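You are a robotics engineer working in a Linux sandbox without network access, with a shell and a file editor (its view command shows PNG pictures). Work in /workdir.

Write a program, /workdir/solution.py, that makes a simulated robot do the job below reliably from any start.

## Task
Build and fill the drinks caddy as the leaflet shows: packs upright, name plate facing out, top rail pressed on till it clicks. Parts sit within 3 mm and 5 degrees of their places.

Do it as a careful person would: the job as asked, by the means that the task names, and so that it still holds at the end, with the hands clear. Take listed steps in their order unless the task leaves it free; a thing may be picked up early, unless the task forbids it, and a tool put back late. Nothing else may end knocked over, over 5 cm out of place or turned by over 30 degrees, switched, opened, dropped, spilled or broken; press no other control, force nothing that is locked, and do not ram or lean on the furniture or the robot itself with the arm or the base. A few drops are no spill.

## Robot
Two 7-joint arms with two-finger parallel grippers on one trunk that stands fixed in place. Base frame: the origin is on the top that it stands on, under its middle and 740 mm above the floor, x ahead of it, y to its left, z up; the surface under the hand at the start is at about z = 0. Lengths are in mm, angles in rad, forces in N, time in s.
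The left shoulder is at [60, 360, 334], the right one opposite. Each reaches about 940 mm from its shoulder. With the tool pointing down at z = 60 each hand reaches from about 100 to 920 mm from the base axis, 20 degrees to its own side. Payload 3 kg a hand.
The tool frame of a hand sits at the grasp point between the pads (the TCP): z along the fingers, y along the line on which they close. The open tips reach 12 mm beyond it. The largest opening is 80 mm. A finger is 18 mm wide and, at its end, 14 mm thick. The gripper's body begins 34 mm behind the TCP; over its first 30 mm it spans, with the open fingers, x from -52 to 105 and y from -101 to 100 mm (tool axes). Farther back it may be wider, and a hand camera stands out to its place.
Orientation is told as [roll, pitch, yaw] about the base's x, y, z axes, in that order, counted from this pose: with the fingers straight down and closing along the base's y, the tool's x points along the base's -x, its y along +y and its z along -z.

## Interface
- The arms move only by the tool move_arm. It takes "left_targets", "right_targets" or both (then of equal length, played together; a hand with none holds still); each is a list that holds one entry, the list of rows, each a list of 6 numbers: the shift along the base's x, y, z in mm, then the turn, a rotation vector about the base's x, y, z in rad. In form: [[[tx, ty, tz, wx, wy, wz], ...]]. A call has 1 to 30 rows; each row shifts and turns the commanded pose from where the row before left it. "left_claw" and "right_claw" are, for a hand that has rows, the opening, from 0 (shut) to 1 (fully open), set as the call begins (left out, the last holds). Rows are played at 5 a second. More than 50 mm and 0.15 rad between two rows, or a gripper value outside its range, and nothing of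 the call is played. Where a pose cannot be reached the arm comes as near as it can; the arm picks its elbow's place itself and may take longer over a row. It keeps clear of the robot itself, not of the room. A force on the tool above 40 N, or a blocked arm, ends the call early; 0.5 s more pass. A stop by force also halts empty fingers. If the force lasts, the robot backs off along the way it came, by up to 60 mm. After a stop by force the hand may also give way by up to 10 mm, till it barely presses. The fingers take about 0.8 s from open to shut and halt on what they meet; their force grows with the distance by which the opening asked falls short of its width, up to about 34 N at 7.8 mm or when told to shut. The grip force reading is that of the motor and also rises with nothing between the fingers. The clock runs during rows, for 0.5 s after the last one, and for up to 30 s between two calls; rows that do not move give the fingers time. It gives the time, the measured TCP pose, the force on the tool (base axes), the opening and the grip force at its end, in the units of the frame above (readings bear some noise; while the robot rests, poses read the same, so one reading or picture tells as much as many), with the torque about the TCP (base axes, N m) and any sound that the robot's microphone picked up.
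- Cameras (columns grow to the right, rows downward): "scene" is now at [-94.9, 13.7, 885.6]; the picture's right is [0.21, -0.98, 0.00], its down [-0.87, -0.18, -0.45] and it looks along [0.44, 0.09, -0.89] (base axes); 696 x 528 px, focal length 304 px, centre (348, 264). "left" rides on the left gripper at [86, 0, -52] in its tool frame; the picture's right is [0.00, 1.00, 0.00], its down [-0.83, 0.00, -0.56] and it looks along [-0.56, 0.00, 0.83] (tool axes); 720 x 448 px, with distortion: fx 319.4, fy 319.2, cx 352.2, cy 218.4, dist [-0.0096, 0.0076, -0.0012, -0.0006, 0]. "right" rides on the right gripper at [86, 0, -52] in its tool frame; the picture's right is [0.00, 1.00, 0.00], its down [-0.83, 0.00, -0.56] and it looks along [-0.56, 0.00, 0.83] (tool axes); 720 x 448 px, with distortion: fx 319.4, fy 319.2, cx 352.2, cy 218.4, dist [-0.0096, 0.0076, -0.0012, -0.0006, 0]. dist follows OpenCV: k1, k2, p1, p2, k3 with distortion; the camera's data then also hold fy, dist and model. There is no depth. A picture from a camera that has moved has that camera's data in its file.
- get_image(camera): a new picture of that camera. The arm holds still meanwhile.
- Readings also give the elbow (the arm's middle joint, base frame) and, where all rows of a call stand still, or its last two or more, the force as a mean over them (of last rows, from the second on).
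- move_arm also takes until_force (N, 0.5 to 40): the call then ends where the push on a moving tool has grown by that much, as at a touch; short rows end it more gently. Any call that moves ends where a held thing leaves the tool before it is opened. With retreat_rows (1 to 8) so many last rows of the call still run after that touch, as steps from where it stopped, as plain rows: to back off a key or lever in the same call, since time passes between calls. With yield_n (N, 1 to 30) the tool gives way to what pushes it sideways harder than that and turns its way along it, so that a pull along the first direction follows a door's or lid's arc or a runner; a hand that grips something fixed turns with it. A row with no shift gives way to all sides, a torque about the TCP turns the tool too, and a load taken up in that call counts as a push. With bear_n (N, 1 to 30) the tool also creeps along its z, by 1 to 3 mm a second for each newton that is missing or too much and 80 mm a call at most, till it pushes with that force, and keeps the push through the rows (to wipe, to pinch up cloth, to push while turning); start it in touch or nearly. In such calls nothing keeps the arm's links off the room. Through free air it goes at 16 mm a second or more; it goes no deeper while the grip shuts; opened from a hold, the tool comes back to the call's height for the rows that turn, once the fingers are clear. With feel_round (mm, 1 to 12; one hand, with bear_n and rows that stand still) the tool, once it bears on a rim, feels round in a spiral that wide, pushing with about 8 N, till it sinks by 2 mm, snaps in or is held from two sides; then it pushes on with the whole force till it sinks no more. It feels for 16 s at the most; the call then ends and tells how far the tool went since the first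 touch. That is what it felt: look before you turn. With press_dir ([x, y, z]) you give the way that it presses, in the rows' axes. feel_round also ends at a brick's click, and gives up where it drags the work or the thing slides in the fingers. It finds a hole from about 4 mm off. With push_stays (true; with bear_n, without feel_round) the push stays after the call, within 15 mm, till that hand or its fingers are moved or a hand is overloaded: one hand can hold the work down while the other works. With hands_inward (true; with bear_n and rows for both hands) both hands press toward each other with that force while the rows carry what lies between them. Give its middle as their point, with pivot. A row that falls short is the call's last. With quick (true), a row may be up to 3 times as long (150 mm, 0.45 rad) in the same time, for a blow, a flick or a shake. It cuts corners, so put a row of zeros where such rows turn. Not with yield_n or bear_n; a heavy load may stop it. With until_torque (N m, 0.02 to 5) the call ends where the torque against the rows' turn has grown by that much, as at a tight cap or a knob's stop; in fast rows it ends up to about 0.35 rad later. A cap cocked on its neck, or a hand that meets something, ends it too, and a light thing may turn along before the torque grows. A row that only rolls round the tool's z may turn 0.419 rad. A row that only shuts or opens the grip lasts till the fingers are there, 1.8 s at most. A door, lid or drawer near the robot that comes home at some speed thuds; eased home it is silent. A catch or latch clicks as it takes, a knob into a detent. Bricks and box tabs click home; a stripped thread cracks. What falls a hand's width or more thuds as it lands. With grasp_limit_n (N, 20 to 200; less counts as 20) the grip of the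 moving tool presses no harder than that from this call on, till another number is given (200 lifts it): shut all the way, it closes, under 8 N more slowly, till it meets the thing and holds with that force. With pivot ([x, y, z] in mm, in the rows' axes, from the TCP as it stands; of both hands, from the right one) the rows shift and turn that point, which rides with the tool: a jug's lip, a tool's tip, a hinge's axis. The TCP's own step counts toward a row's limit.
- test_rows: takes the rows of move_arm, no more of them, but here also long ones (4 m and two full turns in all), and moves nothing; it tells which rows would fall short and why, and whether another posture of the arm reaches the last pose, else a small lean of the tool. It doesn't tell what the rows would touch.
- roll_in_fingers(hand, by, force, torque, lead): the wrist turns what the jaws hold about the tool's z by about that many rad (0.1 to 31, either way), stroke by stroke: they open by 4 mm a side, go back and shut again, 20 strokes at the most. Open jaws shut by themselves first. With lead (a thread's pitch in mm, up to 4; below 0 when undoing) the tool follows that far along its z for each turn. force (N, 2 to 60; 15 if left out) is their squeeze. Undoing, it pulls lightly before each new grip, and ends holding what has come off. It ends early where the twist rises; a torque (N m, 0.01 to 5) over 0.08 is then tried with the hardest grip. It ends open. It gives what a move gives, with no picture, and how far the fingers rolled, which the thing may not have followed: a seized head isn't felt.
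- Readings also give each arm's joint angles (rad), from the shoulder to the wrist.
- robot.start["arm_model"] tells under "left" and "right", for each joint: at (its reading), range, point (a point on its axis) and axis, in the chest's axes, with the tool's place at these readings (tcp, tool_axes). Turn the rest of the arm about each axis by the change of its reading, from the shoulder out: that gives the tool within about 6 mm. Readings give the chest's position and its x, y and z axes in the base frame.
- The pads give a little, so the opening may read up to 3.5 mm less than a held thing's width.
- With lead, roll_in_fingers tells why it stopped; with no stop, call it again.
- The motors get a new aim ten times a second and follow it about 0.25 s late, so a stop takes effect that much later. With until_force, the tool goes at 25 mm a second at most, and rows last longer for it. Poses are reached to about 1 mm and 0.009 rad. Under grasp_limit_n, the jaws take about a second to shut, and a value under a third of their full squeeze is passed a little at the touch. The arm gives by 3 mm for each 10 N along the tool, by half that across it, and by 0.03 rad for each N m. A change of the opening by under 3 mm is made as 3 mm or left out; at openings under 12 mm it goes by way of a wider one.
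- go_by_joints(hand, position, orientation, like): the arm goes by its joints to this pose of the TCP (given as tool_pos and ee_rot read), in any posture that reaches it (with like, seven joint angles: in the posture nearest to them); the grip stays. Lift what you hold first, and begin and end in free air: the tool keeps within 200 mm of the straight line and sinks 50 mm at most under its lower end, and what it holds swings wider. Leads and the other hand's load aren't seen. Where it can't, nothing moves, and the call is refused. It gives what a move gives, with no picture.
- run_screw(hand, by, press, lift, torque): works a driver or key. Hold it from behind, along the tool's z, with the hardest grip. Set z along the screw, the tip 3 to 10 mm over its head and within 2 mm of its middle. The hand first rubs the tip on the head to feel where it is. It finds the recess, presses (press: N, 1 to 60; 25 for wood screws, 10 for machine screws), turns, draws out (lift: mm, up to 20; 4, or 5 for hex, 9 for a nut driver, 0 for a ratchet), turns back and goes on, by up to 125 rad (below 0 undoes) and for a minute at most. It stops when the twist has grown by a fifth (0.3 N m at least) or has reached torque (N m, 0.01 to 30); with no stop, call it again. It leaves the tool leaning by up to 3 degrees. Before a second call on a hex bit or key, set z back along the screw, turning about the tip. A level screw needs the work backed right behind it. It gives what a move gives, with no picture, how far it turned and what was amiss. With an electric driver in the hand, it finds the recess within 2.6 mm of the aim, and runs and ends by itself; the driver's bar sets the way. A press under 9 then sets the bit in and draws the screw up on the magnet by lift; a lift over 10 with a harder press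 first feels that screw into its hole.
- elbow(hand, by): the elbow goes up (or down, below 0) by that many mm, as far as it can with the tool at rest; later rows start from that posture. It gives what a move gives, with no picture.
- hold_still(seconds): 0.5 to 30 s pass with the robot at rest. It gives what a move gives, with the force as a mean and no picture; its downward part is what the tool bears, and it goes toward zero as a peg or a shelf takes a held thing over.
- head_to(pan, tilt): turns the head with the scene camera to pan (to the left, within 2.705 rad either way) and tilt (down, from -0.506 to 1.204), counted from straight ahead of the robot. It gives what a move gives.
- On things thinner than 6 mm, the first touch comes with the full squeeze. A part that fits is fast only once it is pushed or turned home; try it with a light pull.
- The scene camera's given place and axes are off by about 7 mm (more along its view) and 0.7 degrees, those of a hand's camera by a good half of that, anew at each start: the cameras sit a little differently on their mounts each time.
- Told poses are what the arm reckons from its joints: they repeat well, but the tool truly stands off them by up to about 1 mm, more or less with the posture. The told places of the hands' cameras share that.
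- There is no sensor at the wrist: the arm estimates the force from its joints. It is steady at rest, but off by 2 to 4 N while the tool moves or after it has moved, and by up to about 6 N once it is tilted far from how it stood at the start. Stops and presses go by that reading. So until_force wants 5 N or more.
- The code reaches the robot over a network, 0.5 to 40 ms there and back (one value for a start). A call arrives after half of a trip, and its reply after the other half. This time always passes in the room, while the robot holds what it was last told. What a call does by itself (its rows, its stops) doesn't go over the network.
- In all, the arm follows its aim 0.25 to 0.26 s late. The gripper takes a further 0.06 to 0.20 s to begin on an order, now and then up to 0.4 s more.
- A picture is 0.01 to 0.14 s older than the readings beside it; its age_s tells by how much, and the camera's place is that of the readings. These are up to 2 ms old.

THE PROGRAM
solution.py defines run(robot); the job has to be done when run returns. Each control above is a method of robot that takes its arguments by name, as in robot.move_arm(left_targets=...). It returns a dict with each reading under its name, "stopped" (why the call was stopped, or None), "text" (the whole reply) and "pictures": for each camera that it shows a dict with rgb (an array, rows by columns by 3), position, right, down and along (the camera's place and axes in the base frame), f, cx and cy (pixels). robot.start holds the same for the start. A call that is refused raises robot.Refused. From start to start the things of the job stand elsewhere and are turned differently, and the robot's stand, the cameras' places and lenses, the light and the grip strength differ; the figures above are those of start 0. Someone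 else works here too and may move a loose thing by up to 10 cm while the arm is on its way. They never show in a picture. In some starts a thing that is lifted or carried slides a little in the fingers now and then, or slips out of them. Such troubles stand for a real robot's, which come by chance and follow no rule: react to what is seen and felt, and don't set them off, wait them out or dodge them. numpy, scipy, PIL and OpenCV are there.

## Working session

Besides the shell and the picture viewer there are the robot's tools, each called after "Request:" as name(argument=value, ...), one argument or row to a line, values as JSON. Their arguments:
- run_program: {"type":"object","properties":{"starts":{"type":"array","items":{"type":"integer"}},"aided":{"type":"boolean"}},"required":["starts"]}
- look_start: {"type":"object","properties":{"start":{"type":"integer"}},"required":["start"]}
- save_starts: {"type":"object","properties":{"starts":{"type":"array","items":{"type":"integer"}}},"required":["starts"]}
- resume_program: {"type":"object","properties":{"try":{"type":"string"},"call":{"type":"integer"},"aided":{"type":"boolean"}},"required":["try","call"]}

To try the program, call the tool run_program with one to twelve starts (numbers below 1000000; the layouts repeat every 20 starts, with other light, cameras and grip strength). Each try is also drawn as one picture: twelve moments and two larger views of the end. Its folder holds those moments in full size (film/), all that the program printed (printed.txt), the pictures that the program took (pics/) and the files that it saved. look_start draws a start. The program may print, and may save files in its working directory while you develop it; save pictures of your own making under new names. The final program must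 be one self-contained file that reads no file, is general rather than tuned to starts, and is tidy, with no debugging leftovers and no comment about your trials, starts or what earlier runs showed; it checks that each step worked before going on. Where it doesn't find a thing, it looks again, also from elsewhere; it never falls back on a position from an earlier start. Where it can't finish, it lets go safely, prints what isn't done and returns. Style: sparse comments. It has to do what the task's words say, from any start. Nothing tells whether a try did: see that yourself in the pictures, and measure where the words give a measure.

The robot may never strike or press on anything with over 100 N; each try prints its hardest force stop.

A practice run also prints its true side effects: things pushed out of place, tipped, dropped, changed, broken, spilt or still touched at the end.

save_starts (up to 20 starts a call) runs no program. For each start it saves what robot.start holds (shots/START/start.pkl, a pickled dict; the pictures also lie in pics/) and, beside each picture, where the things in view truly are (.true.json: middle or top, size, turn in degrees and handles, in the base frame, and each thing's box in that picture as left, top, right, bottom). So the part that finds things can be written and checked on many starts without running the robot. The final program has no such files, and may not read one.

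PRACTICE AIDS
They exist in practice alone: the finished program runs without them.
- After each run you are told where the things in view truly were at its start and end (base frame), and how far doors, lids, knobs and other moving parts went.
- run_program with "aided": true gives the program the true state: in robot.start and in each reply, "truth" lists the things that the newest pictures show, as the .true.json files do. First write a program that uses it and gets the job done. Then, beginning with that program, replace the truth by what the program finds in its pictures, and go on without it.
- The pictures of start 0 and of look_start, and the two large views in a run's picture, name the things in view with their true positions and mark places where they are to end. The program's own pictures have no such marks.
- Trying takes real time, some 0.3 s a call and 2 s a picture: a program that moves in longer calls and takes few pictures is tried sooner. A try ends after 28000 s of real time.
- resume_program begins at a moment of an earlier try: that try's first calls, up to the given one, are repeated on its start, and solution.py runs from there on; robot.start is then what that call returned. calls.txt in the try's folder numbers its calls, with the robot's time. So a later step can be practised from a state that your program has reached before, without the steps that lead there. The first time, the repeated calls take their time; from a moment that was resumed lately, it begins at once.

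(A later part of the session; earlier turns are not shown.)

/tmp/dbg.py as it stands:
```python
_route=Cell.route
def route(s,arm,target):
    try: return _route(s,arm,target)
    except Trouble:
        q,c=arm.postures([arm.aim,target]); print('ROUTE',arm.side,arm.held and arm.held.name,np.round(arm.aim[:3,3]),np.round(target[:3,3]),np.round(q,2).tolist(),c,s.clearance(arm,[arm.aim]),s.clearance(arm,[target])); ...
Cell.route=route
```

```bash
cd /workdir && cat dev/dbg.py dev/slip.py
```

```text
# ======== debugging wrapper
import json, time, pickle, base64, zlib, traceback, io
np.set_printoptions(precision=2, suppress=True, linewidth=200)
class D:
    calls = 0; t = 0; pics = 0; truth = {}; t0 = time.time(); n = 0; depth = 0; stop_after = None; state = None; overlays = True; troubles = 0; max_troubles = 10; limit = 3600
_log = open('log.txt', 'w')
def log(*a):
    print('[%d %.0fs r%.0f]' % (D.calls, D.t, time.time() - D.t0), *a, file=_log, flush=True)
def P(T): return np.r_[T[:3, 3], np.degrees(Rotation.from_matrix(T[:3, :3]).as_euler('xyz'))].round(1) if T is not None else None
def G(A, B):
    g = gap(A, B); return np.r_[g[:3], np.degrees(g[3:])].round(2)
_print = print
def print(*a, **k):
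    if 'file' not in k:
        log('PRINT', *a); D.troubles += 1
        if D.troubles > D.max_troubles: D.max_troubles = 1e9; raise RuntimeError('too many troubles')
    _print(*a, **k)
class Spy:
    def __init__(s, r): s._r = r; s.start = r.start; s.Refused = r.Refused
    def __getattr__(s, name):
        f = getattr(s._r, name)
        def g(*a, **k):
            if time.time() - D.t0 > D.limit: D.limit = 1e9; raise RuntimeError('real time limit')
            rep = f(*a, **k); D.calls += 1; D.t = rep.get('time_s', D.t)
            if name == 'get_image':
                D.pics += 1; tr = rep.get('truth')
                if tr: D.truth = tr if isinstance(tr, list) else tr['things']
            else:
                h = 'left' if 'left_targets' in k or k.get('hand') == 'left' else 'right'
                rows = k.get(h + '_targets', [[]])[0]
                extra = [l for l in rep['text'].split('\n') if not l.startswith(('left_', 'right_', 'time_s', 'chest', 'head pan', 'truth', 'stopped in', 'left joints', 'right joints'))]
                log('   ', name, h[0], len(rows), {a: (round(b, 2) if isinstance(b, float) else b) for a, b in k.items() if 'targets' not in a and a not in ('position', 'like', 'orientation')}, 'p', rep[h + '_tool_pos'], 'F', rep[h + '_force'], 'w', rep[h + '_width'], 'gf', rep[h + '_finger_force'], 'STOP %s' % rep['stopped'].replace('the force on the tool changed by as much as was asked', 'touch').split('; the commanded')[0][8:] if rep['stopped'] else '', ' | '.join(extra)[:300])
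            return rep
        return g
def _draw(v, items, screens=()):
    sc = 1.5; im = (255 * (v.rgb / 255) ** 0.8).astype(np.uint8); im = cv2.resize(im, None, fx=sc, fy=sc, interpolation=cv2.INTER_CUBIC)
    for shape, T in items:
        E = Edges(v, shape, T, 4, screens)
        if not E.count: continue
        off, r = E.match(1.5); ed = shape.outline(apply(inv(T), v.camera[:3, 3]))
        for k, o, rr in zip(E.index, off, r):
            uv = (v.project(apply(T, ed[k, :6].reshape(2, 3))) + .5) * sc - .5
            col = (0, 255, 0) if abs(o) < 0.7 and rr > .3 else (255, 255, 0) if abs(o) < 1.5 and rr > .3 else (255, 0, 0)
            m = uv.mean(0); uv = m + (uv - m) * 0.5
            cv2.line(im, tuple((uv[0] * 16).astype(int)), tuple((uv[1] * 16).astype(int)), col, 1, cv2.LINE_AA, 4)
    return np.ascontiguousarray(im[::-1, ::-1])
def overlay(tag, v, items, screens=()):
    if D.overlays: cv2.imwrite('o%03d_%s.jpg' % (getattr(v, 'pic', 0), tag.replace(' ', '')), _draw(v, items, screens)[..., ::-1], [1, 85])
def nearest(thing, T=None):
    T = thing.T if T is None else T
    if not D.truth: return ''
    c = apply(T, (thing.shape.lo + thing.shape.hi) / 2); t = min(D.truth, key=lambda t: norm(c - t['centre']))
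    return 'truth %s %s d=%s yaw %s tilt %s' % (t['name'], t['centre'], (c - t['centre']).round(1), t.get('yaw'), t.get('tilt'))
SHAPES = {k: v for k, v in list(globals().items()) if isinstance(v, Shape)}
class Pk(pickle.Pickler):
    def persistent_id(s, o):
        if isinstance(o, Spy): return 'robot'
        if isinstance(o, Shape):
            for k, v in SHAPES.items():
                if v is o: return k
        if isinstance(o, View): return 'view'
    def reducer_override(s, o):
        if isinstance(o, type) and globals().get(o.__name__) is o and o.__name__ in ('Job', 'Arm', 'Thing', 'Shape', 'Grip'): return eval, (o.__name__,)
        return NotImplemented
class Unpk(pickle.Unpickler):
    def persistent_load(s, k): return s.robot if k == 'robot' else None if k == 'view' else SHAPES[k]
    def find_class(s, m, n): return (lambda name: globals()[name]) if n == 'eval' else super().find_class(m, n)
def dump(o, name):
    b = io.BytesIO(); Pk(b).dump(o); open(name, 'wb').write(b.getvalue())
def wrapm(cls, name):
    def deco(f):
        if hasattr(cls, name):
            orig = getattr(cls, name); setattr(cls, name, lambda s, *a, **k: f(orig, s, *a, **k))
    return deco
@wrapm(Arm, 'rows')
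def _(o, s, *a, **k):
    r = o(s, *a, **k); log('      lag', G(s.aim, s.T), 'q', s.q); return r
_views = {}
@wrapm(Arm, 'look')
def _(o, s):
    v = o(s); v.pic = D.pics; D.last = v
    _views[v.pic] = dict(side=s.side, T=s.T, mount=s.mount, mount_error=s.mount_error, width=s.width, doubt=s.doubt, held=s.held and s.held.name, grasp=s.grasp, call=D.calls, truth=D.truth,
        things=[(t.name, [k for k, x in SHAPES.items() if x is t.shape][0], t.T, t.home, t.lost) for t in D.job.things])
    return v
@wrapm(Job, 'spot')
def _(o, s, views, thing, *a, **k):
    before = thing.T; r = o(s, views, thing, *a, **k)
    log('spot', thing.name, 'pic', views[0].pic, r, 'sup %.2f' % support(views, s.looks_of(thing), thing.T, s.screens(thing)), P(thing.T), 'moved', G(before, thing.T), nearest(thing))
    overlay('spot_' + thing.name, views[0], [(s.looks_of(thing), thing.T)], s.screens(thing))
    return r
@wrapm(Job, 'feel_grasp')
def _(o, s, arm, view, *a, **k):
    before = arm.grasp; r = o(s, arm, view, *a, **k); T = view.tool @ inv(arm.grasp)
    log('grasp', arm.held.name, 'pic', view.pic, 'sup %.2f' % r, 'change in tool', G(inv(before), inv(arm.grasp)), 'at', P(T), nearest(arm.held, T))
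    overlay('grasp_' + arm.held.name, view, [(arm.held.shape, T)])
    return r
@wrapm(Job, 'take')
def _(o, s, thing, grip, *a, **k):
    log('TAKE', thing.name, grip.arm.side, P(thing.T), 'grasp', P(grip.grasp), 'w', grip.width, 'cost %.1f' % grip.cost, 'goal', P(grip.goal)); r = o(s, thing, grip, *a, **k); log('taken', r); return r
@wrapm(Job, 'let_go')
def _(o, s, arm, *a, **k):
    if arm.held: log('let go', arm.held.name, 'on base', P(inv(s.base.T) @ arm.T @ inv(arm.grasp)))
    return o(s, arm, *a, **k)
@wrapm(Job, 'align')
def _(o, s, arm, target, *a, **k):
    log('align from', G(arm.T, target)); r = o(s, arm, target, *a, **k); log('align to', G(arm.T, target)); return r
@wrapm(Job, 'creep')
def _(o, s, arm, *a, **k):
    r = o(s, arm, *a, **k); log('crept to', P(inv(s.base.T) @ arm.T @ inv(arm.grasp))); return r
@wrapm(Job, 'check')
def _(o, s, arm, thing, home):
    ok = False
    try: o(s, arm, thing, home); ok = True
    finally: log('CHECKED', thing.name, ok, nearest(thing))
@wrapm(Job, 'read_plate')
def _(o, s, plate):
    T = plate.T; o(s, plate); log('PLATE read', G(T, plate.T))
_lettering = lettering
def lettering(*a):
    r = _lettering(*a); log('lettering', a[2], r and np.round(np.array(r, float), 3).tolist()); return r
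@wrapm(Job, 'drag')
def _(o, s, thing, goals):
    T = thing.T; log('DRAG', thing.name, P(T)); o(s, thing, goals); log('dragged', G(T, thing.T))
@wrapm(Job, 'lay_down')
def _(o, s, arm): log('LAY DOWN', arm.held.name); o(s, arm)
@wrapm(Job, 'hand_over')
def _(o, s, giver, *a, **k):
    log('HANDOVER from', giver.side, giver.held.name, P(giver.grasp)); return o(s, giver, *a, **k)
@wrapm(Job, 'close_on')
def _(o, s, thing, grip, away):
    log('close on', thing.name, grip.arm.side, P(thing.T), 'grasp', P(grip.grasp), nearest(thing))
    if away is not EZ: overlay('pass_' + thing.name, D.last, [(thing.shape, thing.T)])
    r = o(s, thing, grip, away); log('closed', r, P(grip.arm.grasp)); return r
@wrapm(Job, 'inspect')
def _(o, s, arm):
    log('INSPECT', arm.held.name, P(arm.grasp)); r = o(s, arm); log('inspected', P(arm.grasp)); return r
@wrapm(Job, 'unfold')
def _(o, s, arm): log('UNFOLD', arm.q); o(s, arm); log('unfolded', arm.q)
@wrapm(Job, 'straighten')
def _(o, s, a):
    q = a.q; o(s, a)
    if abs(q[2]) > 0.4: log('STRAIGHTEN', a.side, q, '->', a.q, 'lag', G(a.aim, a.T))
@wrapm(Job, 'tamp')
def _(o, s, arm, thing, high): log('TAMP', thing.name, high); o(s, arm, thing, high)
@wrapm(Job, 'sits')
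def _(o, s, views, thing, home):
    r = o(s, views, thing, home); log('sits', thing.name, r, 'pic', views[0].pic, 'lost', thing.lost, G(s.base.T @ home, thing.T)); overlay('sits_' + thing.name, views[0], [(thing.shape, thing.T)], s.screens(thing)); return r
@wrapm(Job, 'rock')
def _(o, s, arm, *a):
    r = o(s, arm, *a); log('ROCKED to', P(inv(s.base.T) @ arm.T @ inv(arm.grasp))); return r
@wrapm(Job, 'set_down')
def _(o, s, thing, goals):
    log('SET DOWN', thing.name); return o(s, thing, goals)
@wrapm(Job, 'find_again')
def _(o, s, thing):
    log('FIND AGAIN', thing.name, P(thing.T)); o(s, thing); log('found again', P(thing.T), nearest(thing), 'lost:', [t.name for t in s.things if t.lost]); overlay('again_' + thing.name, D.last, [(thing.shape, thing.T)], s.screens(thing))
@wrapm(Job, 'go')
def _(o, s, arm, target, *a, **k):
    try: return o(s, arm, target, *a, **k)
    except Trouble: log('go failed', arm.side, P(target), 'at', P(arm.T), 'q', arm.q, 'planned', arm.postures([target])[0][0]); raise
@wrapm(Job, 'survey')
def _(o, s):
    o(s)
    for t in s.things: log('found', t.name, P(t.T))
    for a in s.arms.values(): log('mount', a.side, G(np.eye(4), a.mount_error))
@wrapm(Job, 'easiest')
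def _(o, s, *a):
    D.n += 1; dump(s, 'state_%04d.pkl' % D.calls); dump(_views, 'views.pkl')
    if D.stop_after is not None and D.n > D.stop_after: raise RuntimeError('debug stop')
    r = o(s, *a); log('=== INSTALL', r[1].name); return r
@wrapm(Job, '__init__')
def _(o, s, robot):
    D.job = s
    if D.state:
        u = Unpk(io.BytesIO(zlib.decompress(base64.b64decode(D.state)))); u.robot = robot; old = u.load(); s.__dict__.update(old.__dict__)
        type(s).survey = lambda s: None
    else: o(s, robot)
_run = run
def run(robot):
    try: _run(Spy(robot))
    except Exception:
        log(traceback.format_exc()); _print(traceback.format_exc()[-600:])
    dump(_views, 'views.pkl'); log('END')

# ---- test: let parts fall after lifting them
D.max_troubles = 40; D.rng = None; D.dropped = {}
DROPS = {PLATE: 1, SIDE: 1, MIDDLE: 1, DIVIDER: 2, PACK: 2, RAIL: 1}
@wrapm(Job, 'take')
def _(o, s, thing, grip):
    r = o(s, thing, grip); arm = grip.arm
    if D.rng is None: D.rng = np.random.default_rng(int(abs(s.base.T[0, 3]) * 1000))
    rng = D.rng; done = D.dropped.setdefault(thing.shape, [])
    if not r or thing in done or len(done) >= DROPS[thing.shape] or rng.random() > {DIVIDER: .6, PACK: .4, SIDE: .7}.get(thing.shape, 1): return r
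    done.append(thing); T = arm.T @ inv(arm.grasp)
    side = rng.uniform(2, 8) * rng.choice([-1, 1]) * (1 + (thing.shape in (PACK, MIDDLE)))
    tw = np.r_[T[:3, 1] * side + T[:3, 0] * rng.normal() * 4 + EZ * rng.uniform(-12, 10), T[:3, 0] * rng.normal() * 0.1 * (1 + 1.5 * (thing.shape is PACK)) + EZ * rng.normal() * 0.04]
    arm.follow(line(arm.aim, nudged(arm.aim, tw)), rest=1)
    arm.held = None; thing.T = arm.T @ inv(arm.grasp); thing.lost = True
    arm.rows([STILL], arm.opening + 14); arm.shift(EZ * 30)
    log('DROPPED', thing.name, tw.round(2))
    raise Trouble('test drop')
```

```bash
cd /workdir && cat src/a_geom.py src/b_parts.py
```

```text
"""Builds and fills the drinks caddy: name plate, walls, dividers, packs, top rail."""
import copy
import functools
import itertools
from collections import namedtuple

import cv2
import numpy as np
from scipy.optimize import linear_sum_assignment
from scipy.sparse.csgraph import dijkstra
from scipy.spatial.transform import Rotation

PI = np.pi
EX, EY, EZ = np.eye(3)
CORNERS = np.array(list(itertools.product((-1.0, 1.0), repeat=3)))
GROW = np.array([[-1.0], [1.0]])


class Trouble(Exception):
    """A step did not work."""


# ---------------------------------------------------------------- geometry

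def rot(vector):
    return cv2.Rodrigues(np.asarray(vector, float))[0]


def rotvec(matrix):
    return Rotation.from_matrix(matrix).as_rotvec()


def pose(p=(0, 0, 0), R=np.eye(3)):
    T = np.eye(4)
    T[:3, :3], T[:3, 3] = R, p
    return T


def flat(x, y, z, yaw=0.0):
    return pose((x, y, z), rot(EZ * yaw))


def inv(T):
    return pose(-T[:3, :3].T @ T[:3, 3], T[:3, :3].T)


def apply(T, points):
    return np.asarray(points) @ T[:3, :3].T + T[:3, 3]


def shifted(T, by):
    return pose(T[:3, 3] + by, T[:3, :3])


def nudged(T, twist):
    """T shifted and turned about its own origin, in outer axes."""
    return pose(T[:3, 3] + twist[:3], rot(twist[3:]) @ T[:3, :3])


def twisted(poses, twists):
    """As nudged, for many twists at once."""
    moved = np.broadcast_to(poses, twists.shape[:-1] + (4, 4)).copy()
    turns = Rotation.from_rotvec(twists[..., 3:].reshape(-1, 3)).as_matrix().reshape(twists.shape[:-1] + (3, 3))
    moved[..., :3, :3], moved[..., :3, 3] = turns @ moved[..., :3, :3], moved[..., :3, 3] + twists[..., :3]
    return moved


def gap(A, B):
    """The twist that takes A to B."""
    return np.r_[B[:3, 3] - A[:3, 3], rotvec(B[:3, :3] @ A[:3, :3].T)]


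def line(A, B, step=45.0, turn=0.13):
    """Evenly spaced poses after A, up to B."""
    twist = gap(A, B)
    count = max(1, int(np.ceil(max(norm(twist[:3]) / step, norm(twist[3:]) / turn))))
    return [nudged(A, twist * (k + 1) / count) for k in range(count)]


def yaw_of(T):
    return np.arctan2(T[1, 0], T[0, 0])


def wrap(angle):
    return (angle + PI) % (2 * PI) - PI


def norm(v):
    return np.linalg.norm(v, axis=-1)


def around(middle, half):
    return middle - half, middle + half


def box(x, y, z):
    return np.array([x, y, z], float).T


def hidden(eye, points, boxes):
    """Whether a box lies between the eye and each point."""
    ray = (points - eye)[:, None, :]
    ray = np.where(np.abs(ray) < 1e-9, 1e-9, ray)
    a, b = (boxes[:, 0] - eye) / ray, (boxes[:, 1] - eye) / ray
    enter, leave = np.minimum(a, b).max(-1), np.maximum(a, b).min(-1)
    return ((enter < leave) & (leave > 0) & (enter < 1)).any(-1)


def solids(boxes, poses):
    """The boxes at each pose, as rows of middle, half sizes and axes."""
    poses = np.reshape(poses, (-1, 4, 4))
    middle = boxes.mean(1) @ poses[:, :3, :3].transpose(0, 2, 1) + poses[:, None, :3, 3]
    half = np.tile((boxes[:, 1] - boxes[:, 0]) / 2, (len(poses), 1))
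    return np.c_[middle.reshape(-1, 3), half, np.repeat(poses[:, :3, :3].reshape(-1, 9), len(boxes), 0)]


def separations(first, second, cap):
    """For each solid of the first set, its least gap to the second (below 0: overlap), or cap if that is less."""
    axes = second[:, 6:].reshape(-1, 3, 3)
    local = np.einsum("abi,bij->abj", first[:, None, :3] - second[:, :3], axes)
    i, j = np.nonzero((np.abs(local) - second[:, 3:6]).max(-1) - norm(first[:, None, 3:6]) < cap)
    a, b = first[i], second[j]
    back = a[:, 6:].reshape(-1, 3, 3).transpose(0, 2, 1)
    C = back @ axes[j]
    t = back @ (b[:, :3] - a[:, :3])[..., None]
    A, ha, hb = np.abs(C), a[:, 3:6, None], b[:, None, 3:6]
    p, q = [1, 2, 0], [2, 0, 1]
    faces = np.maximum(np.abs(t[..., 0]) - ha[..., 0] - (A * hb).sum(2),
                       np.abs((C * t).sum(1)) - hb[:, 0] - (A * ha).sum(1))
    crossed = (np.abs(t[:, q] * C[:, p] - t[:, p] * C[:, q]) - ha[:, p] * A[:, q] - ha[:, q] * A[:, p]
               - hb[..., p] * A[..., q] - hb[..., q] * A[..., p])
    crossed = np.where(A < 0.999, crossed / np.sqrt(np.maximum(1 - C ** 2, 1e-6)), -np.inf)
    least = np.full(len(first), float(cap))
    np.minimum.at(least, i, np.maximum(faces.max(1), crossed.max((1, 2))))
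    return least


def separation(first, second, cap=60.0):
    return separations(first, second, cap).min()


class Shape:
    """Solid boxes and the edges that show in a picture, in a part's own axes."""

    def __init__(self, boxes):
        self.boxes = np.array(boxes, float)
        self.lo, self.hi = self.boxes[:, 0].min(0), self.boxes[:, 1].max(0)
        self.edges, self.posts = np.zeros((0, 13)), []

    def edge(self, a, b, face, other, bright=0):
        """An edge between two faces; bright is 1 where `face` is the brighter side, -1 where darker."""
        a, b = np.array(a, float), np.array(b, float)
        cuts = np.linspace(a, b, int(np.ceil(norm(b - a) / 12)) + 1)
        rows = [np.r_[p, q, face, other, bright] for p, q in zip(cuts, cuts[1:])]
        self.edges = np.vstack([self.edges, rows])

    def rim(self, x, y, z, up=1, hole=False, bright=0, trim=0.8):
        """The four edges round a level rectangle."""
        out = -1 if hole else 1
        for i, s in enumerate((-out, out)):
            self.edge((x[0] + trim, y[i], z), (x[1] - trim, y[i], z), up * EZ, s * EY, bright)
            self.edge((x[i], y[0] + trim, z), (x[i], y[1] - trim, z), up * EZ, s * EX, bright)

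    def uprights(self, x, y, z, notch=False):
        for (i, sx), (j, sy) in itertools.product(enumerate((-1, 1)), repeat=2):
            self.edge((x[i], y[j], z[0]), (x[i], y[j], z[1]), sy * EY, (-sx if notch else sx) * EX)

    def outline(self, eye):
        """The edges, and the flanks of the dark round posts as seen from eye."""
        rows = [self.edges]
        for x, radius, z0, z1 in self.posts:
            toward = np.r_[eye[0] - x, eye[1], 0]
            near = min(radius / norm(toward), 0.9)
            toward /= norm(toward)
            cuts = np.linspace(z0, z1, int((z1 - z0) / 12) + 2)
            for side in (-1, 1):
                out = toward * near + side * np.cross(EZ, toward) * np.sqrt(1 - near ** 2)
                p = x * EX + radius * out
                rows.append([np.r_[p + a * EZ, p + b * EZ, toward, out, -1] for a, b in zip(cuts, cuts[1:])])
        return np.vstack(rows)


# ---------------------------------------------------------------- parts (mm; x along the part, z up from its foot)

TRAY_TOP, BASE_TOP, GROOVE_FLOOR, WALL_TOP = 10.0, 18.0, 10.0, 64.0
GROOVE_DEPTH = BASE_TOP - GROOVE_FLOOR
FLOORS = (0, TRAY_TOP, 18.5)  # the table, a tray, a rack or the base
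SIDE_Y, PLATE_Y, ROW_Y = 41.0, -61.0, 23.0
NOTCH_X = (-112.0, -56.0, 0.0, 56.0, 112.0)
CELL_X = (-84.0, -28.0, 28.0, 84.0)
PEG_X, PEG_HEIGHT, NOTCH_DEPTH, NOTCH_HALF, BEVEL = 84.0, 14.0, 23.2, 3.6, 1.5
BACK_ROW = ("berry", "coffee", "chai", "malt")
FRONT_ROW = ("orange", "cocoa", "lemon", "mint")
TINTS = {"berry": (0.34, 0.26), "coffee": (0.10, -0.17), "chai": (0.81, -0.23), "malt": (-0.20, 0.25),
         "orange": (0.49, -0.87), "cocoa": (0.41, -0.37), "lemon": (0.17, -1.14), "mint": (-0.29, -0.47)}


def slot_shape():
    shape = Shape([box((-138, 138), (-70, 70), (0, BASE_TOP))])
    shape.rim(around(0, 45.5), around(PLATE_Y, 2.65), BASE_TOP, hole=True, bright=1)
    return shape


def base_shape():
    shape = slot_shape()
    shape.rim((-138, 138), (-70, 70), BASE_TOP)
    for y, half in ((-SIDE_Y, 3.75), (0, 8.75), (SIDE_Y, 3.75)):
        shape.rim(around(0, 127.75), around(y, half), BASE_TOP, hole=True, bright=1)
    return shape


def leaflet_shape():
    shape = Shape([box((-210, 210), (0, 4), (0, 297))])
    for side in (-1, 1):
        shape.edge((210 * side, 0, 3), (210 * side, 0, 294), -EY, side * EX, bright=1)
    shape.edge((-208, 0, 297), (208, 0, 297), -EY, EZ, bright=1)
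    shape.edge((-208, 0, 0), (208, 0, 0), -EY, -EZ)
    return shape


def block_shape(length, thickness, height):
    x, y = around(0, length / 2), around(0, thickness / 2)
    shape = Shape([box(x, y, (0, height))])
    shape.rim(x, y, height)
    shape.rim(x, y, 0, up=-1)
    shape.uprights(x, y, (1, height - 1))
    return shape


def wall_shape(thickness, pegs=()):
    y, top = around(0, thickness / 2), WALL_TOP - GROOVE_FLOOR
    floor = top - NOTCH_DEPTH
    ends = [-127] + [x + s * NOTCH_HALF for x in NOTCH_X for s in (-1, 1)] + [127]
    teeth = list(zip(ends[::2], ends[1::2]))
    shape = Shape([box((-127, 127), y, (0, floor))] + [box(x, y, (floor, top)) for x in teeth]
                  + [box(around(x, 4), (-4, 4), (top, top + PEG_HEIGHT)) for x in pegs])
    for x in teeth:
        shape.rim(np.where(np.abs(x) < 127, x + np.array([BEVEL, -BEVEL]), x), y, top)
    for x in NOTCH_X:
        for s in (-1, 1):
            lip = x + s * NOTCH_HALF
            shape.edge((lip, y[0] + 0.8, top - BEVEL), (lip, y[1] - 0.8, top - BEVEL), (EZ - s * EX) / np.sqrt(2), -s * EX)
        shape.uprights(around(x, NOTCH_HALF), y, (floor + 1, top - 2), notch=True)
        for side in y:
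            shape.edge((x - 3, side, floor), (x + 3, side, floor), EZ, np.sign(side) * EY)
    shape.uprights((-127, 127), y, (1, top - 2))
    shape.rim((-127, 127), y, 0, up=-1)
    shape.posts = [(x, 3.95, top + 2, top + PEG_HEIGHT - 2) for x in pegs]
    return shape


def divider_shape():
    y, top = (-3, 3), WALL_TOP - BASE_TOP
    notches = [around(-SIDE_Y, NOTCH_HALF), around(0, 5 + NOTCH_HALF), around(SIDE_Y, NOTCH_HALF)]
    ends = [-53, *np.ravel(notches), 53]
    shape = Shape([box((-53, 53), y, (NOTCH_DEPTH, top))]
                  + [box(x, y, (0, NOTCH_DEPTH)) for x in zip(ends[::2], ends[1::2])])
    bevelled = around(0, 52.85), around(0, 2.85)
    shape.rim(*bevelled, top - 0.15)
    shape.uprights(*bevelled, (1, top - 1))
    for side in (-1, 1):
        shape.edge((52.85 * side, -2.2, 0.15), (52.85 * side, 2.2, 0.15), side * EX, -EZ)
        for left, right in zip(ends[::2], ends[1::2]):
            shape.edge((left + 2, 2.85 * side, 0.15), (right - 2, 2.85 * side, 0.15), side * EY, -EZ)
    for x in notches:
        shape.uprights(x, y, (2.5, NOTCH_DEPTH - 1), notch=True)
        for side in y:
            shape.edge((x[0] + 1, side, NOTCH_DEPTH), (x[1] - 1, side, NOTCH_DEPTH), -EZ, np.sign(side) * EY)
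    return shape


def rail_shape():
    x, y, z = around(0, 93.4), around(0, 7.6), (58.0, 72.4)
    shape = Shape([box(x, y, z)] + [box(around(s * PEG_X, 6), (-6, 6), (0, z[0])) for s in (-1, 1)])
    shape.rim(x, y, z[1], trim=2)
    shape.rim(x, y, z[0], up=-1, trim=2)
    shape.uprights(x, y, (z[0] + 2, z[1] - 2))
    for s in (-1, 1):
        shape.posts.append((s * PEG_X, 7.9, 3, z[0] - 3))
        for angle in np.arange(8) * PI / 4:
            out = rot(EZ * angle) @ EX
            middle, half = s * PEG_X * EX + 7.7 * out, 2.2 * np.cross(EZ, out)
            shape.edge(middle - half, middle + half, -EZ, out)
    return shape


def rack_shape(part):
    """The two ridges between which a thin part stands on its tray."""
    x, ys = around(0, 0.7 * part.hi[0]), [around(side * (part.hi[1] + 3), 2) for side in (-1, 1)]
    shape = Shape([box(x, y, (0, 9)) for y in ys])
    for y in ys:
        shape.rim(x, y, 9)
        shape.rim(x, y, 0, up=-1)
    return shape


def racked_shape(part):
    """A part as it shows on its tray, with its foot behind the rack if it has one."""
    racked = copy.copy(part)
    racked.boxes = np.vstack([part.boxes, *([RACKS[part].boxes] if part in RACKS else [])])
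    return racked


def built_shape(parts):
    """The base with the edges of the given (shape, pose) parts added, and without the rims that they fill."""
    built = Shape(BASE.boxes)
    built.edges = BASE.edges
    for shape, T in parts:
        local = apply(inv(T), (built.edges[:, :3] + built.edges[:, 3:6]) / 2)
        covered = ((local > shape.lo - 1.5) & (local < shape.hi + 1.5)).all(1) & (built.edges[:, 12] > 0)
        e = shape.edges
        added = np.c_[apply(T, e[:, :3]), apply(T, e[:, 3:6]), e[:, 6:9] @ T[:3, :3].T, e[:, 9:12] @ T[:3, :3].T, e[:, 12]]
        built.edges = np.vstack([built.edges[~covered], added])
    return built


BASE, SIDE, MIDDLE = base_shape(), wall_shape(6), wall_shape(16, (-PEG_X, PEG_X))
DIVIDER, RAIL = divider_shape(), rail_shape()
PLATE, PACK, SLOT, LEAFLET = block_shape(90, 4.2, 34), block_shape(45.3, 25.3, 82), slot_shape(), leaflet_shape()
RACKS = {part: rack_shape(part) for part in (SIDE, DIVIDER, PLATE)}
BODY_HEIGHTS = {MIDDLE: (0, WALL_TOP - GROOVE_FLOOR), RAIL: RAIL.boxes[0, :, 2]}
TRAY = Shape([box(around(0, 135.5), around(0, 140.5), (0, TRAY_TOP))])
STANDING = (np.eye(3),)
PACK_RESTS, PART_RESTS = (STANDING + (rot(EX * PI / 2), rot(turn * PI / 2)) for turn in (EY, -EX))
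ABOUT_FACE = flat(0, 0, 0, PI)
LEAFLET_LEAN, LEAFLET_X = np.radians(30), 492.0

# The hand in the tool's axes: palm, body, camera, the box opposite it, flange, round wrist.
HAND = np.array([box((-20, 20), (-101, 101), (-58, -34)), box((-31, 31), (-103, 103), (-105, -58)),
                 box((20, 106), (-18, 18), (-95, -36)), box((-53, -20), (-20, 20), (-90, -45)),
                 box((-52, 52), (-52, 52), (-165, -105)),
                 *(box(around(0, x), around(0, y), (-290, -165)) for x, y in ((70, 36), (57, 57), (36, 70)))])
# The room that the hand's camera needs to see what is held.
LENS = np.array([box((70, 100), (-10, 10), (-60, -30))])

# The room: table, back wall, shelf, the robot's camera mast with its foot, and its two round columns.
ROOM = np.array([box((-200, 900), (-1200, 1200), (-100, 0)), box((728, 900), (-1200, 1200), (0, 900)),
                 box((425, 900), (-1200, 1200), (640, 900)),
                 box((-120, 12), (-18, 18), (0, 900)), box((-120, 69), (-27, 27), (0, 104)), box((-60, 60), (-55, 55), (0, 60)),
                 *(box((-100, x), around(y, half), (0, 400)) for y in (-360, 360) for x, half in ((135, 35), (120, 62), (98, 80)))])


def body_of(shape):
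    """The corners of a part's main block, without pegs and posts."""
    lo, hi = shape.lo.copy(), shape.hi.copy()
    lo[2], hi[2] = BODY_HEIGHTS.get(shape, (lo[2], hi[2]))
    return lo, hi


def head_down(shape):
    return pose((0, 0, shape.hi[2]), rot(EY * PI))


def finger_boxes(width):
    """Both fingers in the tool's axes, as stacked boxes."""
    steps = ((12, 2, 0, 15), (2, -7, 0, 18), (-7, -20, 7, 23), (-20, -40, 10, 27))
    return np.array([box((-10, 10), sorted((s * (width / 2 + inner), s * (width / 2 + outer))), (z1, z0))
                     for s in (-1, 1) for z0, z1, inner, outer in steps])


def pads_shape(width):
    """The edges of the dark pads that the hand's camera sees, in the tool's axes."""
    shape, w = Shape([box((0, 1), (0, 1), (-200, -199))]), width / 2
    for s in (-1, 1):
        shape.edge((8.25, s * (w + 1), 9.2), (8.25, s * (w + 7), 9.2), EX, EZ, -1)
        shape.edge((-8.25, s * (w + 1), -6.4), (-8.25, s * (w + 6), -6.4), -EZ, -EX, -1)
        shape.edge((8.25, s * (w + 9.45), -4.5), (8.25, s * (w + 9.45), 7), EX, s * EY, -1)
        shape.edge((6, s * (w + 7.93), -6.4), (-6, s * (w + 7.93), -6.4), -EZ, s * EY, -1)
    return shape


def hand(poses, width):
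    return solids(np.vstack([HAND, finger_boxes(width)]), poses)


def laid(shape, T, floor):
    """T turned about the shape's middle till a face lies level, and set on the floor height."""
    middle, k = (shape.lo + shape.hi) / 2, np.abs(T[2, :3]).argmax()
    R = Rotation.align_vectors([EZ], [T[:3, k] * np.sign(T[2, k])])[0].as_matrix() @ T[:3, :3]
    return pose(np.r_[apply(T, middle)[:2], floor + (shape.hi - middle)[k]], R) @ pose(-middle)


def levelled(shape, T):
    """T laid exactly on the floor that it nearly rests on, if there is one."""
    rests = [laid(shape, T, floor) for floor in FLOORS]
    return next((rest for rest in rests if norm(gap(T, rest)[:3]) < 2.5 and norm(gap(T, rest)[3:]) < 0.03), T)


class Thing:
    def __init__(self, name, shape, T):
        self.name, self.shape, self.T = name, shape, T
        self.home, self.lost, self.missed = None, False, []

    @property
    def middle(self):
        return apply(self.T, (self.shape.lo + self.shape.hi) / 2)

    @property
    def boxes(self):
        """The room that it claims. A pack in its cell yields a little to a finger's back."""
        return self.shape.boxes - GROW * EY * 4.4 * (self.shape is PACK and self.home is not None)
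```

```bash
cd /workdir && cat src/e_arm.py src/f_cell.py
```

```text
# ---------------------------------------------------------------- arms

DOWN = np.diag([-1.0, 1.0, -1.0])
STILL = [0.0] * 6


def pointing(yaw, tilt=0.0):
    """Tool axes; a tilt above 0 leans the wrist away from the camera's side."""
    return rot(EZ * yaw) @ rot(EY * tilt) @ DOWN


class Arm:
    def __init__(self, robot, side):
        self.robot, self.side = robot, side
        start, model = robot.start, robot.start["arm_model"][side]
        chest = pose(start["chest position"], np.array(start["chest axes"]).T)
        self.zero, self.limits = np.array(model["at"]), np.array(model["range"])
        self.points, self.axes = apply(chest, model["point"]), np.array(model["axis"]) @ chest[:3, :3].T
        self.axes /= norm(self.axes)[:, None]
        self.zero_tool = chest @ pose(model["tcp"], np.array(model["tool_axes"]).T)
        self.shoulder = self.points[0]
        # Out of the way, with the upper arm nearly upright: there the elbow can be turned back from any posture.
        self.berth = self.forward(np.array([[0.75 * np.sign(self.shoulder[1] * self.axes[0, 2]), 0.1, 0, 2.1, 0, PI - 2.2, 0]]))[0][0]
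        self.clicks, self.pads = 0, np.eye(4)
        self.read(start)
        self.aim, self.opening = self.T, self.width
        self.mount = inv(self.T) @ camera_pose(start["pictures"][side])
        self.mount_error, self.doubt = np.eye(4), 6.0
        self.held = self.grasp = self.span = self.inspected = None

    def read(self, reply):
        side = self.side
        axes = Rotation.from_euler("xyz", reply[side + "_ee_rot"]).as_matrix() @ DOWN
        self.T = pose(reply[side + "_tool_pos"], axes) @ self.pads
        self.q, self.width = np.array(reply[side + "_joint angles"]), reply[side + "_width"]
        self.force, self.stopped, self.text = np.array(reply[side + "_force"]), reply["stopped"], reply["text"]
        self.clicks += "click" in self.text or "snap" in self.text

    def call(self, control, **arguments):
        try:
            reply = getattr(self.robot, control)(**arguments)
        except self.robot.Refused as refusal:
            raise Trouble("the %s arm refused: %s" % (self.side, refusal))
        if control != "get_image":
            self.read(reply)
        return reply

    def recentre(self, offset):
        """Moves the tool frame to where the pads truly are."""
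        step = pose(offset)
        self.pads, self.T, self.aim, self.mount = self.pads @ step, self.T @ step, self.aim @ step, inv(step) @ self.mount

    def forward(self, q):
        """Tool poses, and each joint's point and axis, for rows of joint angles."""
        R, t = np.tile(np.eye(3), (len(q), 1, 1)), np.zeros((len(q), 3))
        points, axes = np.empty((2, len(q), 7, 3))
        for i in range(7):
            points[:, i], axes[:, i] = R @ self.points[i] + t, R @ self.axes[i]
            R = R @ Rotation.from_rotvec(np.outer(q[:, i] - self.zero[i], self.axes[i])).as_matrix()
            t = points[:, i] - R @ self.points[i]
        T = np.tile(np.eye(4), (len(q), 1, 1))
        T[:, :3, :3], T[:, :3, 3] = R, t
        return T @ self.zero_tool, points, axes

    def solve(self, q, targets):
        """The joint angles near q that give the tool poses with the third joint left as it is, and which of them do."""
        for _ in range(25):
            T, points, axes = self.forward(q)
            error = np.c_[(targets[:, :3, 3] - T[:, :3, 3]) / 300,
                          rotvec(targets[:, :3, :3] @ T[:, :3, :3].transpose(0, 2, 1))]
            J = np.concatenate([np.cross(axes, T[:, None, :3, 3] - points) / 300, axes], 2)
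            J[:, 2] = 0
            step = (J @ np.linalg.solve(J.transpose(0, 2, 1) @ J + 1e-3 * np.eye(6), error[..., None]))[..., 0]
            q = q + step / np.maximum(1, np.abs(step).max(1, keepdims=True) / 0.35)
            if np.abs(step).max() < 1e-5:
                break
        return q, norm(error) < 2e-3

    def postures(self, targets):
        """Joint angles with the elbow straight up for each tool pose, and how awkward each is (over 10: out of reach)."""
        targets = np.reshape(targets, (-1, 4, 4))
        wrist = targets[:, :3, 3] - 210 * targets[:, :3, 2] - self.shoulder
        q = np.tile([0.0, 0.35, 0.0, 2.0, 0.0, 0.8, 0.0], (len(targets), 1))
        q[:, 0] = np.arctan2(wrist[:, 1], wrist[:, 0]) * self.axes[0, 2]
        turn = self.forward(q)[0][:, :3, :3].transpose(0, 2, 1) @ targets[:, :3, :3]
        q[:, 6] = np.arctan2(turn[:, 1, 0] - turn[:, 0, 1], turn[:, 0, 0] + turn[:, 1, 1])
        q[:, 6] *= np.sign(self.axes[6] @ self.zero_tool[:3, 2])
        q, solved = self.solve(q, targets)
        _, points, axes = self.forward(q)
        middle = self.limits.mean(1)
        q = middle + wrap(q - middle)
        wrists = np.stack([wrist + self.shoulder, points[:, 4]], 1)
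        apart = norm(wrists[..., :2] - self.shoulder[:2] * (1, -1)).min(1)
        slack = np.c_[q - self.limits[:, 0], self.limits[:, 1] - q, (q[:, 3] - 0.55) / 2, (apart - 285) / 200,
                      norm(np.cross(axes[:, 4], axes[:, 6])) - 0.05]
        # By leaning its elbow the robot folds a little closer than the upright one allows, most with a straight wrist.
        slack[:, 10] = 2 * (slack[:, 10] + 0.04 + 0.05 * np.cos(q[:, 4]) ** 2)
        cost = (np.maximum(1 - slack / 0.35, 0) ** 2).sum(1) * 3 + 0.2 * q[:, 4] ** 2
        return q, np.where(solved & (slack.min(1) > 0.05), cost, 100)

    def rows(self, rows, opening=None, **options):
        """Plays rows of shifts and turns; tells whether something stopped them."""
        if opening is not None:
            self.opening = min(opening, 80)
            options[self.side + "_claw"] = float(self.opening / 80)
        for first in range(0, len(rows), 30):
            path = list(itertools.accumulate(np.array(rows[first:first + 30]), nudged, initial=self.aim))
            told = np.array(path) @ inv(self.pads)
            steps = [gap(a, b).round(6).tolist() for a, b in zip(told, told[1:])]
            self.call("move_arm", **{self.side + "_targets": [steps]}, **options)
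            self.aim = path[-1]
            if self.stopped or "out of reach" in self.text:
                self.aim, self.stopped = self.T, self.stopped or "out of reach"
            elif norm(gap(path[0], self.aim)[:3]) > 60 and norm(self.force) < 8:
                # A stop leaves the commanded pose in doubt; long free moves show where it is.
                self.aim = nudged(self.aim, 0.4 * gap(self.aim, self.T))
            if self.held and self.width < self.span - min(4, 0.7 * self.span):
                thing, self.held = self.held, None
                thing.T, thing.lost = self.T @ inv(self.grasp), True
                raise Trouble("it slipped out of the fingers")
            if self.stopped:
                return True
        return False

    def follow(self, poses, opening=None, rest=0, **options):
        rows = [gap(a, b) for a, b in zip([self.aim, *poses], poses)]
        return self.rows(rows + [STILL] * rest, opening, **options)

    def shift(self, by, step=45.0, opening=None, rest=0, **options):
        return self.follow(line(self.aim, shifted(self.aim, by), step), opening, rest, **options)

    @property
    def twisted(self):
        return abs(self.q[2]) > 1.3

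    def swivel(self, share):
        """Joint angles that undo this share of the elbow's drift, and how far the tool strays on the way there."""
        turn = share * self.q[2]
        q, solved = self.solve(self.q[None] + (turn, 0, -turn, 0, 0, 0, 0), self.forward(self.q[None])[0])
        way = self.forward(np.linspace(self.q, q[0], 9))[0][:, :3, 3]
        within = ((q > self.limits[:, 0]) & (q < self.limits[:, 1] - 0.02)).all()
        return q[0], norm(way - way[0]).max() if solved[0] and within else np.inf

    def take_posture(self, q):
        """Tells whether the robot found a way to these joint angles."""
        told = self.aim @ inv(self.pads)
        try:
            self.call("go_by_joints", hand=self.side, position=told[:3, 3].tolist(), like=q.tolist(),
                      orientation=Rotation.from_matrix(told[:3, :3] @ DOWN).as_euler("xyz").tolist())
        except Trouble:
            return False
        self.rows([STILL])
        return True

    def bulk(self, poses):
        """The solids of the hand, as it is and as it is told to open, and of its load at these tool poses."""
        load = [solids(self.held.shape.boxes, np.array(poses) @ inv(self.grasp))] if self.held else []
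        return [hand(poses, self.width), hand(poses, self.opening), *load]

    def outward(self, T):
        away = (T[:3, 3] - self.shoulder) * (1, 1, 0)
        return away / norm(away)

    def arrived(self, T):
        error = gap(self.T, T)
        return norm(error[:3]) < 5 and norm(error[3:]) < 0.04

    def sweep(self, q, poses):
        """Rows' poses from one pose to another, along the path that turning the joints evenly gives."""
        def reached(shares):
            return self.forward(q[0] + np.outer(shares, q[1] - q[0]))[0]

        shares = np.linspace(0, 1, 41)
        dense = reached(shares)
        steps = np.maximum(norm(np.diff(dense[:, :3, 3], axis=0)) / 44,
                           norm(rotvec(dense[1:, :3, :3] @ dense[:-1, :3, :3].transpose(0, 2, 1))) / 0.135)
        length = np.r_[0, np.cumsum(steps)]
        shares = np.r_[np.interp(np.linspace(0, length[-1], int(length[-1]) + 2)[1:-1], length, shares), 1]
        before, after = gap(dense[0], poses[0]), gap(dense[-1], poses[1])
        path = [nudged(T, before + s * (after - before)) for T, s in zip(reached(shares), shares)]
        return [T for a, b in zip([poses[0], *path], path) for T in line(a, b, 49, 0.148)]

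    def viewpoint(self, at, distance, yaw, tilt):
        """The tool pose that aims the camera at a point."""
        R = pointing(yaw, tilt)
        return pose(np.asarray(at, float) - R @ (distance * self.mount[:3, 2] + self.mount[:3, 3]), R)

    def look(self):
        return View(self.call("get_image", camera=self.side)["pictures"][self.side], self)


# ---------------------------------------------------------------- moving about the table

HOVER = 40.0
MEETING_PLACES = ((560, -190, 200), (480, -90, 230), (400, 0, 270))


class Cell:
    """The two arms, what is known to stand round them, and safe ways between poses."""

    def __init__(self, robot):
        self.robot = robot
        self.arms = {side: Arm(robot, side) for side in ("left", "right")}
        self.things, self.racks, self.parked = [], [], set()
        unknown = Shape([box((100, 600), (-520, 660), (0, 105))])
        envelope = Shape([box((-330, 330), (-2, 2), (0, 300))])
        self.outlines = [Thing("parts", unknown, np.eye(4)), Thing("leaflet", envelope, leaning(LEAFLET_X, 180))]

    def other(self, arm):
        return self.arms["left" if arm.side == "right" else "right"]

    def obstacles(self, skip=(), floor=True):
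        held = [arm.held for arm in self.arms.values()]
        rows = [solids(thing.boxes, thing.T) for thing in self.things + self.racks + self.outlines
                if thing not in skip and thing not in held and not thing.lost]
        return np.vstack([solids(ROOM if floor else ROOM[1:], np.eye(4))] + rows)

    def clearance(self, arm, poses, alone=False):
        """The gap that the hand and its load leave at each of these tool poses."""
        other, obstacles = self.other(arm), self.obstacles()
        if not alone and other.side not in self.parked:
            obstacles = np.vstack([obstacles, *other.bulk([other.T])])
        return np.min([separations(part, obstacles, 55).reshape(len(poses), -1).min(1) for part in arm.bulk(poses)], 0)

    def exits(self, arm, T):
        """A few poses near T with much room, to which the straight way is no tighter than T is."""
        twists = np.random.default_rng(0).normal((0, 0, 30, 0, 0, 0), (22, 22, 18, 0.1, 0.1, 0.1), (200, 6))
        room = np.array([self.clearance(arm, twisted(T, twists * share)) for share in (0, 0.25, 0.5, 0.75, 1)])
        merit = room[-1] - 100 * (room.min(0) < room[0] - 1.5) - arm.postures(twisted(T, twists))[1]
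        return list(twisted(T, twists[np.argsort(-merit)[:2]]))

    def waypoints(self, arm, ends, cramped):
        """The two ends, then poses above them and high between them, with their joint angles."""
        exits = [U for T in ends for U in self.exits(arm, T)] if cramped else []
        raised = exits + [shifted(T, EZ * by + arm.outward(T) * out) for T in ends + exits
                          for by, out in ((30, 0), (70, 0), (120, 0), (170, 0), (50, 50), (120, 80)) if T[2, 3] + by < 330]
        q, cost = arm.postures(ends + raised)
        q[0] = q[0] if cost[0] < 10 else arm.q
        if cost[1] > 10:
            raise Trouble("the place is out of the %s hand's reach" % arm.side)
        upright = arm.postures([pose(arm.shoulder * (1, 1, 0) + (reach, 0, z), DOWN)
                                for reach in (380, 480, 600) for z in (210, 300)])[0]
        high = np.array([[turn, *bent[1:6], roll] for bent in upright for roll in q[:2, 6]
                         for turn in np.linspace(q[0, 0], q[1, 0], 4)])
        kept = [k for k in range(len(q)) if k < 2 or cost[k] < 10]
        return np.array([*np.array(ends + raised)[kept], *arm.forward(high)[0]]), np.vstack([q[kept], high])

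    def route(self, arm, target):
        for margin, cramped in ((50, False), (22, False), (8, False), (8, True), (3, True))[not arm.held:]:
            path = self.shortest(arm, *self.waypoints(arm, [arm.aim, target], cramped), margin)
            if path:
                return path
        raise Trouble("the %s hand has no clear way" % arm.side)

    def shortest(self, arm, poses, q, margin):
        """The shortest way between the first two poses that keeps clear of everything, by more the farther it is from them."""
        def clear(path):
            away = np.maximum(norm(np.array(path)[:, None, :2, 3] - poses[:2, :2, 3]) - 5, 0)
            return self.clearance(arm, path) >= np.minimum((room - 2 + margin / 100 * away).min(1), margin)

        room, legs = self.clearance(arm, poses[:2]), {}
        length = norm(poses[:, None, :3, 3] - poses[:, :3, 3]) / 60 + np.abs(q[:, None] - q).max(2) / 0.2 + 2
        length += 60 * np.maximum(q[:, 3] - 2.93, 0)
        length[:, ~clear(poses)] = 0
        while True:
            previous = dijkstra(length, indices=0, return_predecessors=True)[1]
            if previous[1] < 0:
                return None
            way = [1]
            while way[0]:
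                way.insert(0, previous[way[0]])
            for a, b in zip(way, way[1:]):
                if (a, b) not in legs:
                    path = legs[a, b] = arm.sweep(q[[a, b]], poses[[a, b]])
                    length[a, b] *= clear([T for A, B in zip([poses[a], *path], path) for T in line(A, B, 20, 0.08)]).all()
            if all(length[a, b] for a, b in zip(way, way[1:])):
                return [T for a, b in zip(way, way[1:]) for T in [*legs[a, b], poses[b]]]

    def travel(self, arm, target, opening=None):
        other = self.other(arm)
        if other.side not in self.parked and not other.held:
            self.park(other)
        self.parked.discard(arm.side)
        self.go(arm, target, opening, 1)

    def go(self, arm, target, opening=None, rest=0):
        arm.opening = arm.opening if opening is None else opening
        for _ in range(3):
            if arm.twisted and target is not arm.berth:
                self.go(arm, arm.berth, opening)
            arm.follow(self.route(arm, target), opening, rest)
            if arm.arrived(target):
                return self.straighten(arm)
            if arm.stopped == "out of reach":
                self.unfold(arm)
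            elif arm.stopped:
                raise Trouble("the %s hand met something" % arm.side)
            arm.aim = arm.T
        raise Trouble("the %s hand fell short" % arm.side)

    def straighten(self, arm):
        """Brings an elbow that has drifted aside back upright, in steps where the tool would stray too far."""
        if arm.twisted:
            arm.call("elbow", hand=arm.side, by=200)
        for _ in range(3):
            before = abs(arm.q[2])
            for share in (1, 0.5, 0.3) if before > 0.4 else ():
                q, stray = arm.swivel(share)
                if stray < (80 if arm.arrived(arm.berth) else 0.6 * self.clearance(arm, [arm.T])[0]) and arm.take_posture(q):
                    break
            if abs(arm.q[2]) > before - 0.1:
                return

    def unfold(self, arm):
        """Frees an arm that has leant its elbow too far."""
        way = line(arm.T, shifted(arm.T, 45 * arm.outward(arm.T) + 10 * EZ), 15)
        if self.clearance(arm, way).min() > 5:
            arm.follow(way)
        arm.call("elbow", hand=arm.side, by=200)

    def park(self, arm):
        self.go(arm, arm.berth)
        self.parked.add(arm.side)

    def view(self, arm, T):
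        self.travel(arm, T, None if arm.held else 80)
        return arm.look()

    def usable(self, arm, poses, margin=25.0, awkward=3.0):
        """Those of the poses that the arm reaches with room to spare, the easiest first."""
        (q, cost), room = arm.postures(poses), self.clearance(arm, poses, not self.other(arm).held)
        cost += 30 * np.maximum(q[:, 3] - 2.9, 0)
        return [poses[k] for k in np.argsort(cost) if cost[k] < awkward and room[k] > margin]

    def meeting(self, first, relative, penalties):
        """A pose in free air for one hand from which the other reaches one of the relative poses, and which one."""
        second, inward = self.other(first), -np.sign(first.shoulder[1])
        options = [(pose(at, rot(EX * inward * lean) @ rot(-EY * out) @ pointing(roll * PI / 6)), 0.5 * k)
                   for k, at in enumerate(MEETING_PLACES) for lean in (0.1, 0.45, 0.8, 1.15, 1.45)
                   for out in (-0.2, 0.25, 0.7) for roll in range(12)]
        poses, cost = (np.array(column) for column in zip(*options))
        cost += first.postures(poses)[1] + 100 * (self.clearance(first, poses, True) < 25)
        theirs = poses[:, None] @ np.array(relative)
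        i, j = np.nonzero((cost < 5)[:, None] & (theirs[..., 2, 2] < 0.15) & (inward * theirs[..., 1, 2] < 0.05))
        total = cost[i] + np.array(penalties)[j] + 2 * np.maximum(theirs[i, j, 2, 2] + 0.4, 0)
        i, j, total = (column[np.argsort(total)[:1500]] for column in (i, j, total))
        if len(i):
            total += np.maximum(*(second.postures(theirs[i, j] @ pose(-EZ * back))[1] for back in (0, HOVER)))
        for k in np.argsort(total)[:50]:
            if total[k] < 30 and self.clearance(second, theirs[i[k], j[k]][None], True)[0] > 25:
                return poses[i[k]], j[k]
        return None, None

    def varied(self, arm, poses, count):
        """A few usable poses that differ most in their axes, in an order that is quick to visit."""
        poses = self.usable(arm, poses)
        chosen = poses[:1]
        while len(chosen) < min(count, len(poses)):
            chosen.append(max(poses, key=lambda T: min(norm(gap(T, other)[3:]) for other in chosen)))
        rolls = arm.postures(chosen)[0][:, 6] if chosen else []
        chosen = [chosen[k] for k in np.argsort(rolls)]
        return chosen[::-1] if chosen and arm.q[6] > np.mean(rolls) else chosen


def leaning(x, y):
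    return flat(x, y, 5, -PI / 2) @ pose(R=rot(-EX * LEAFLET_LEAN))
```

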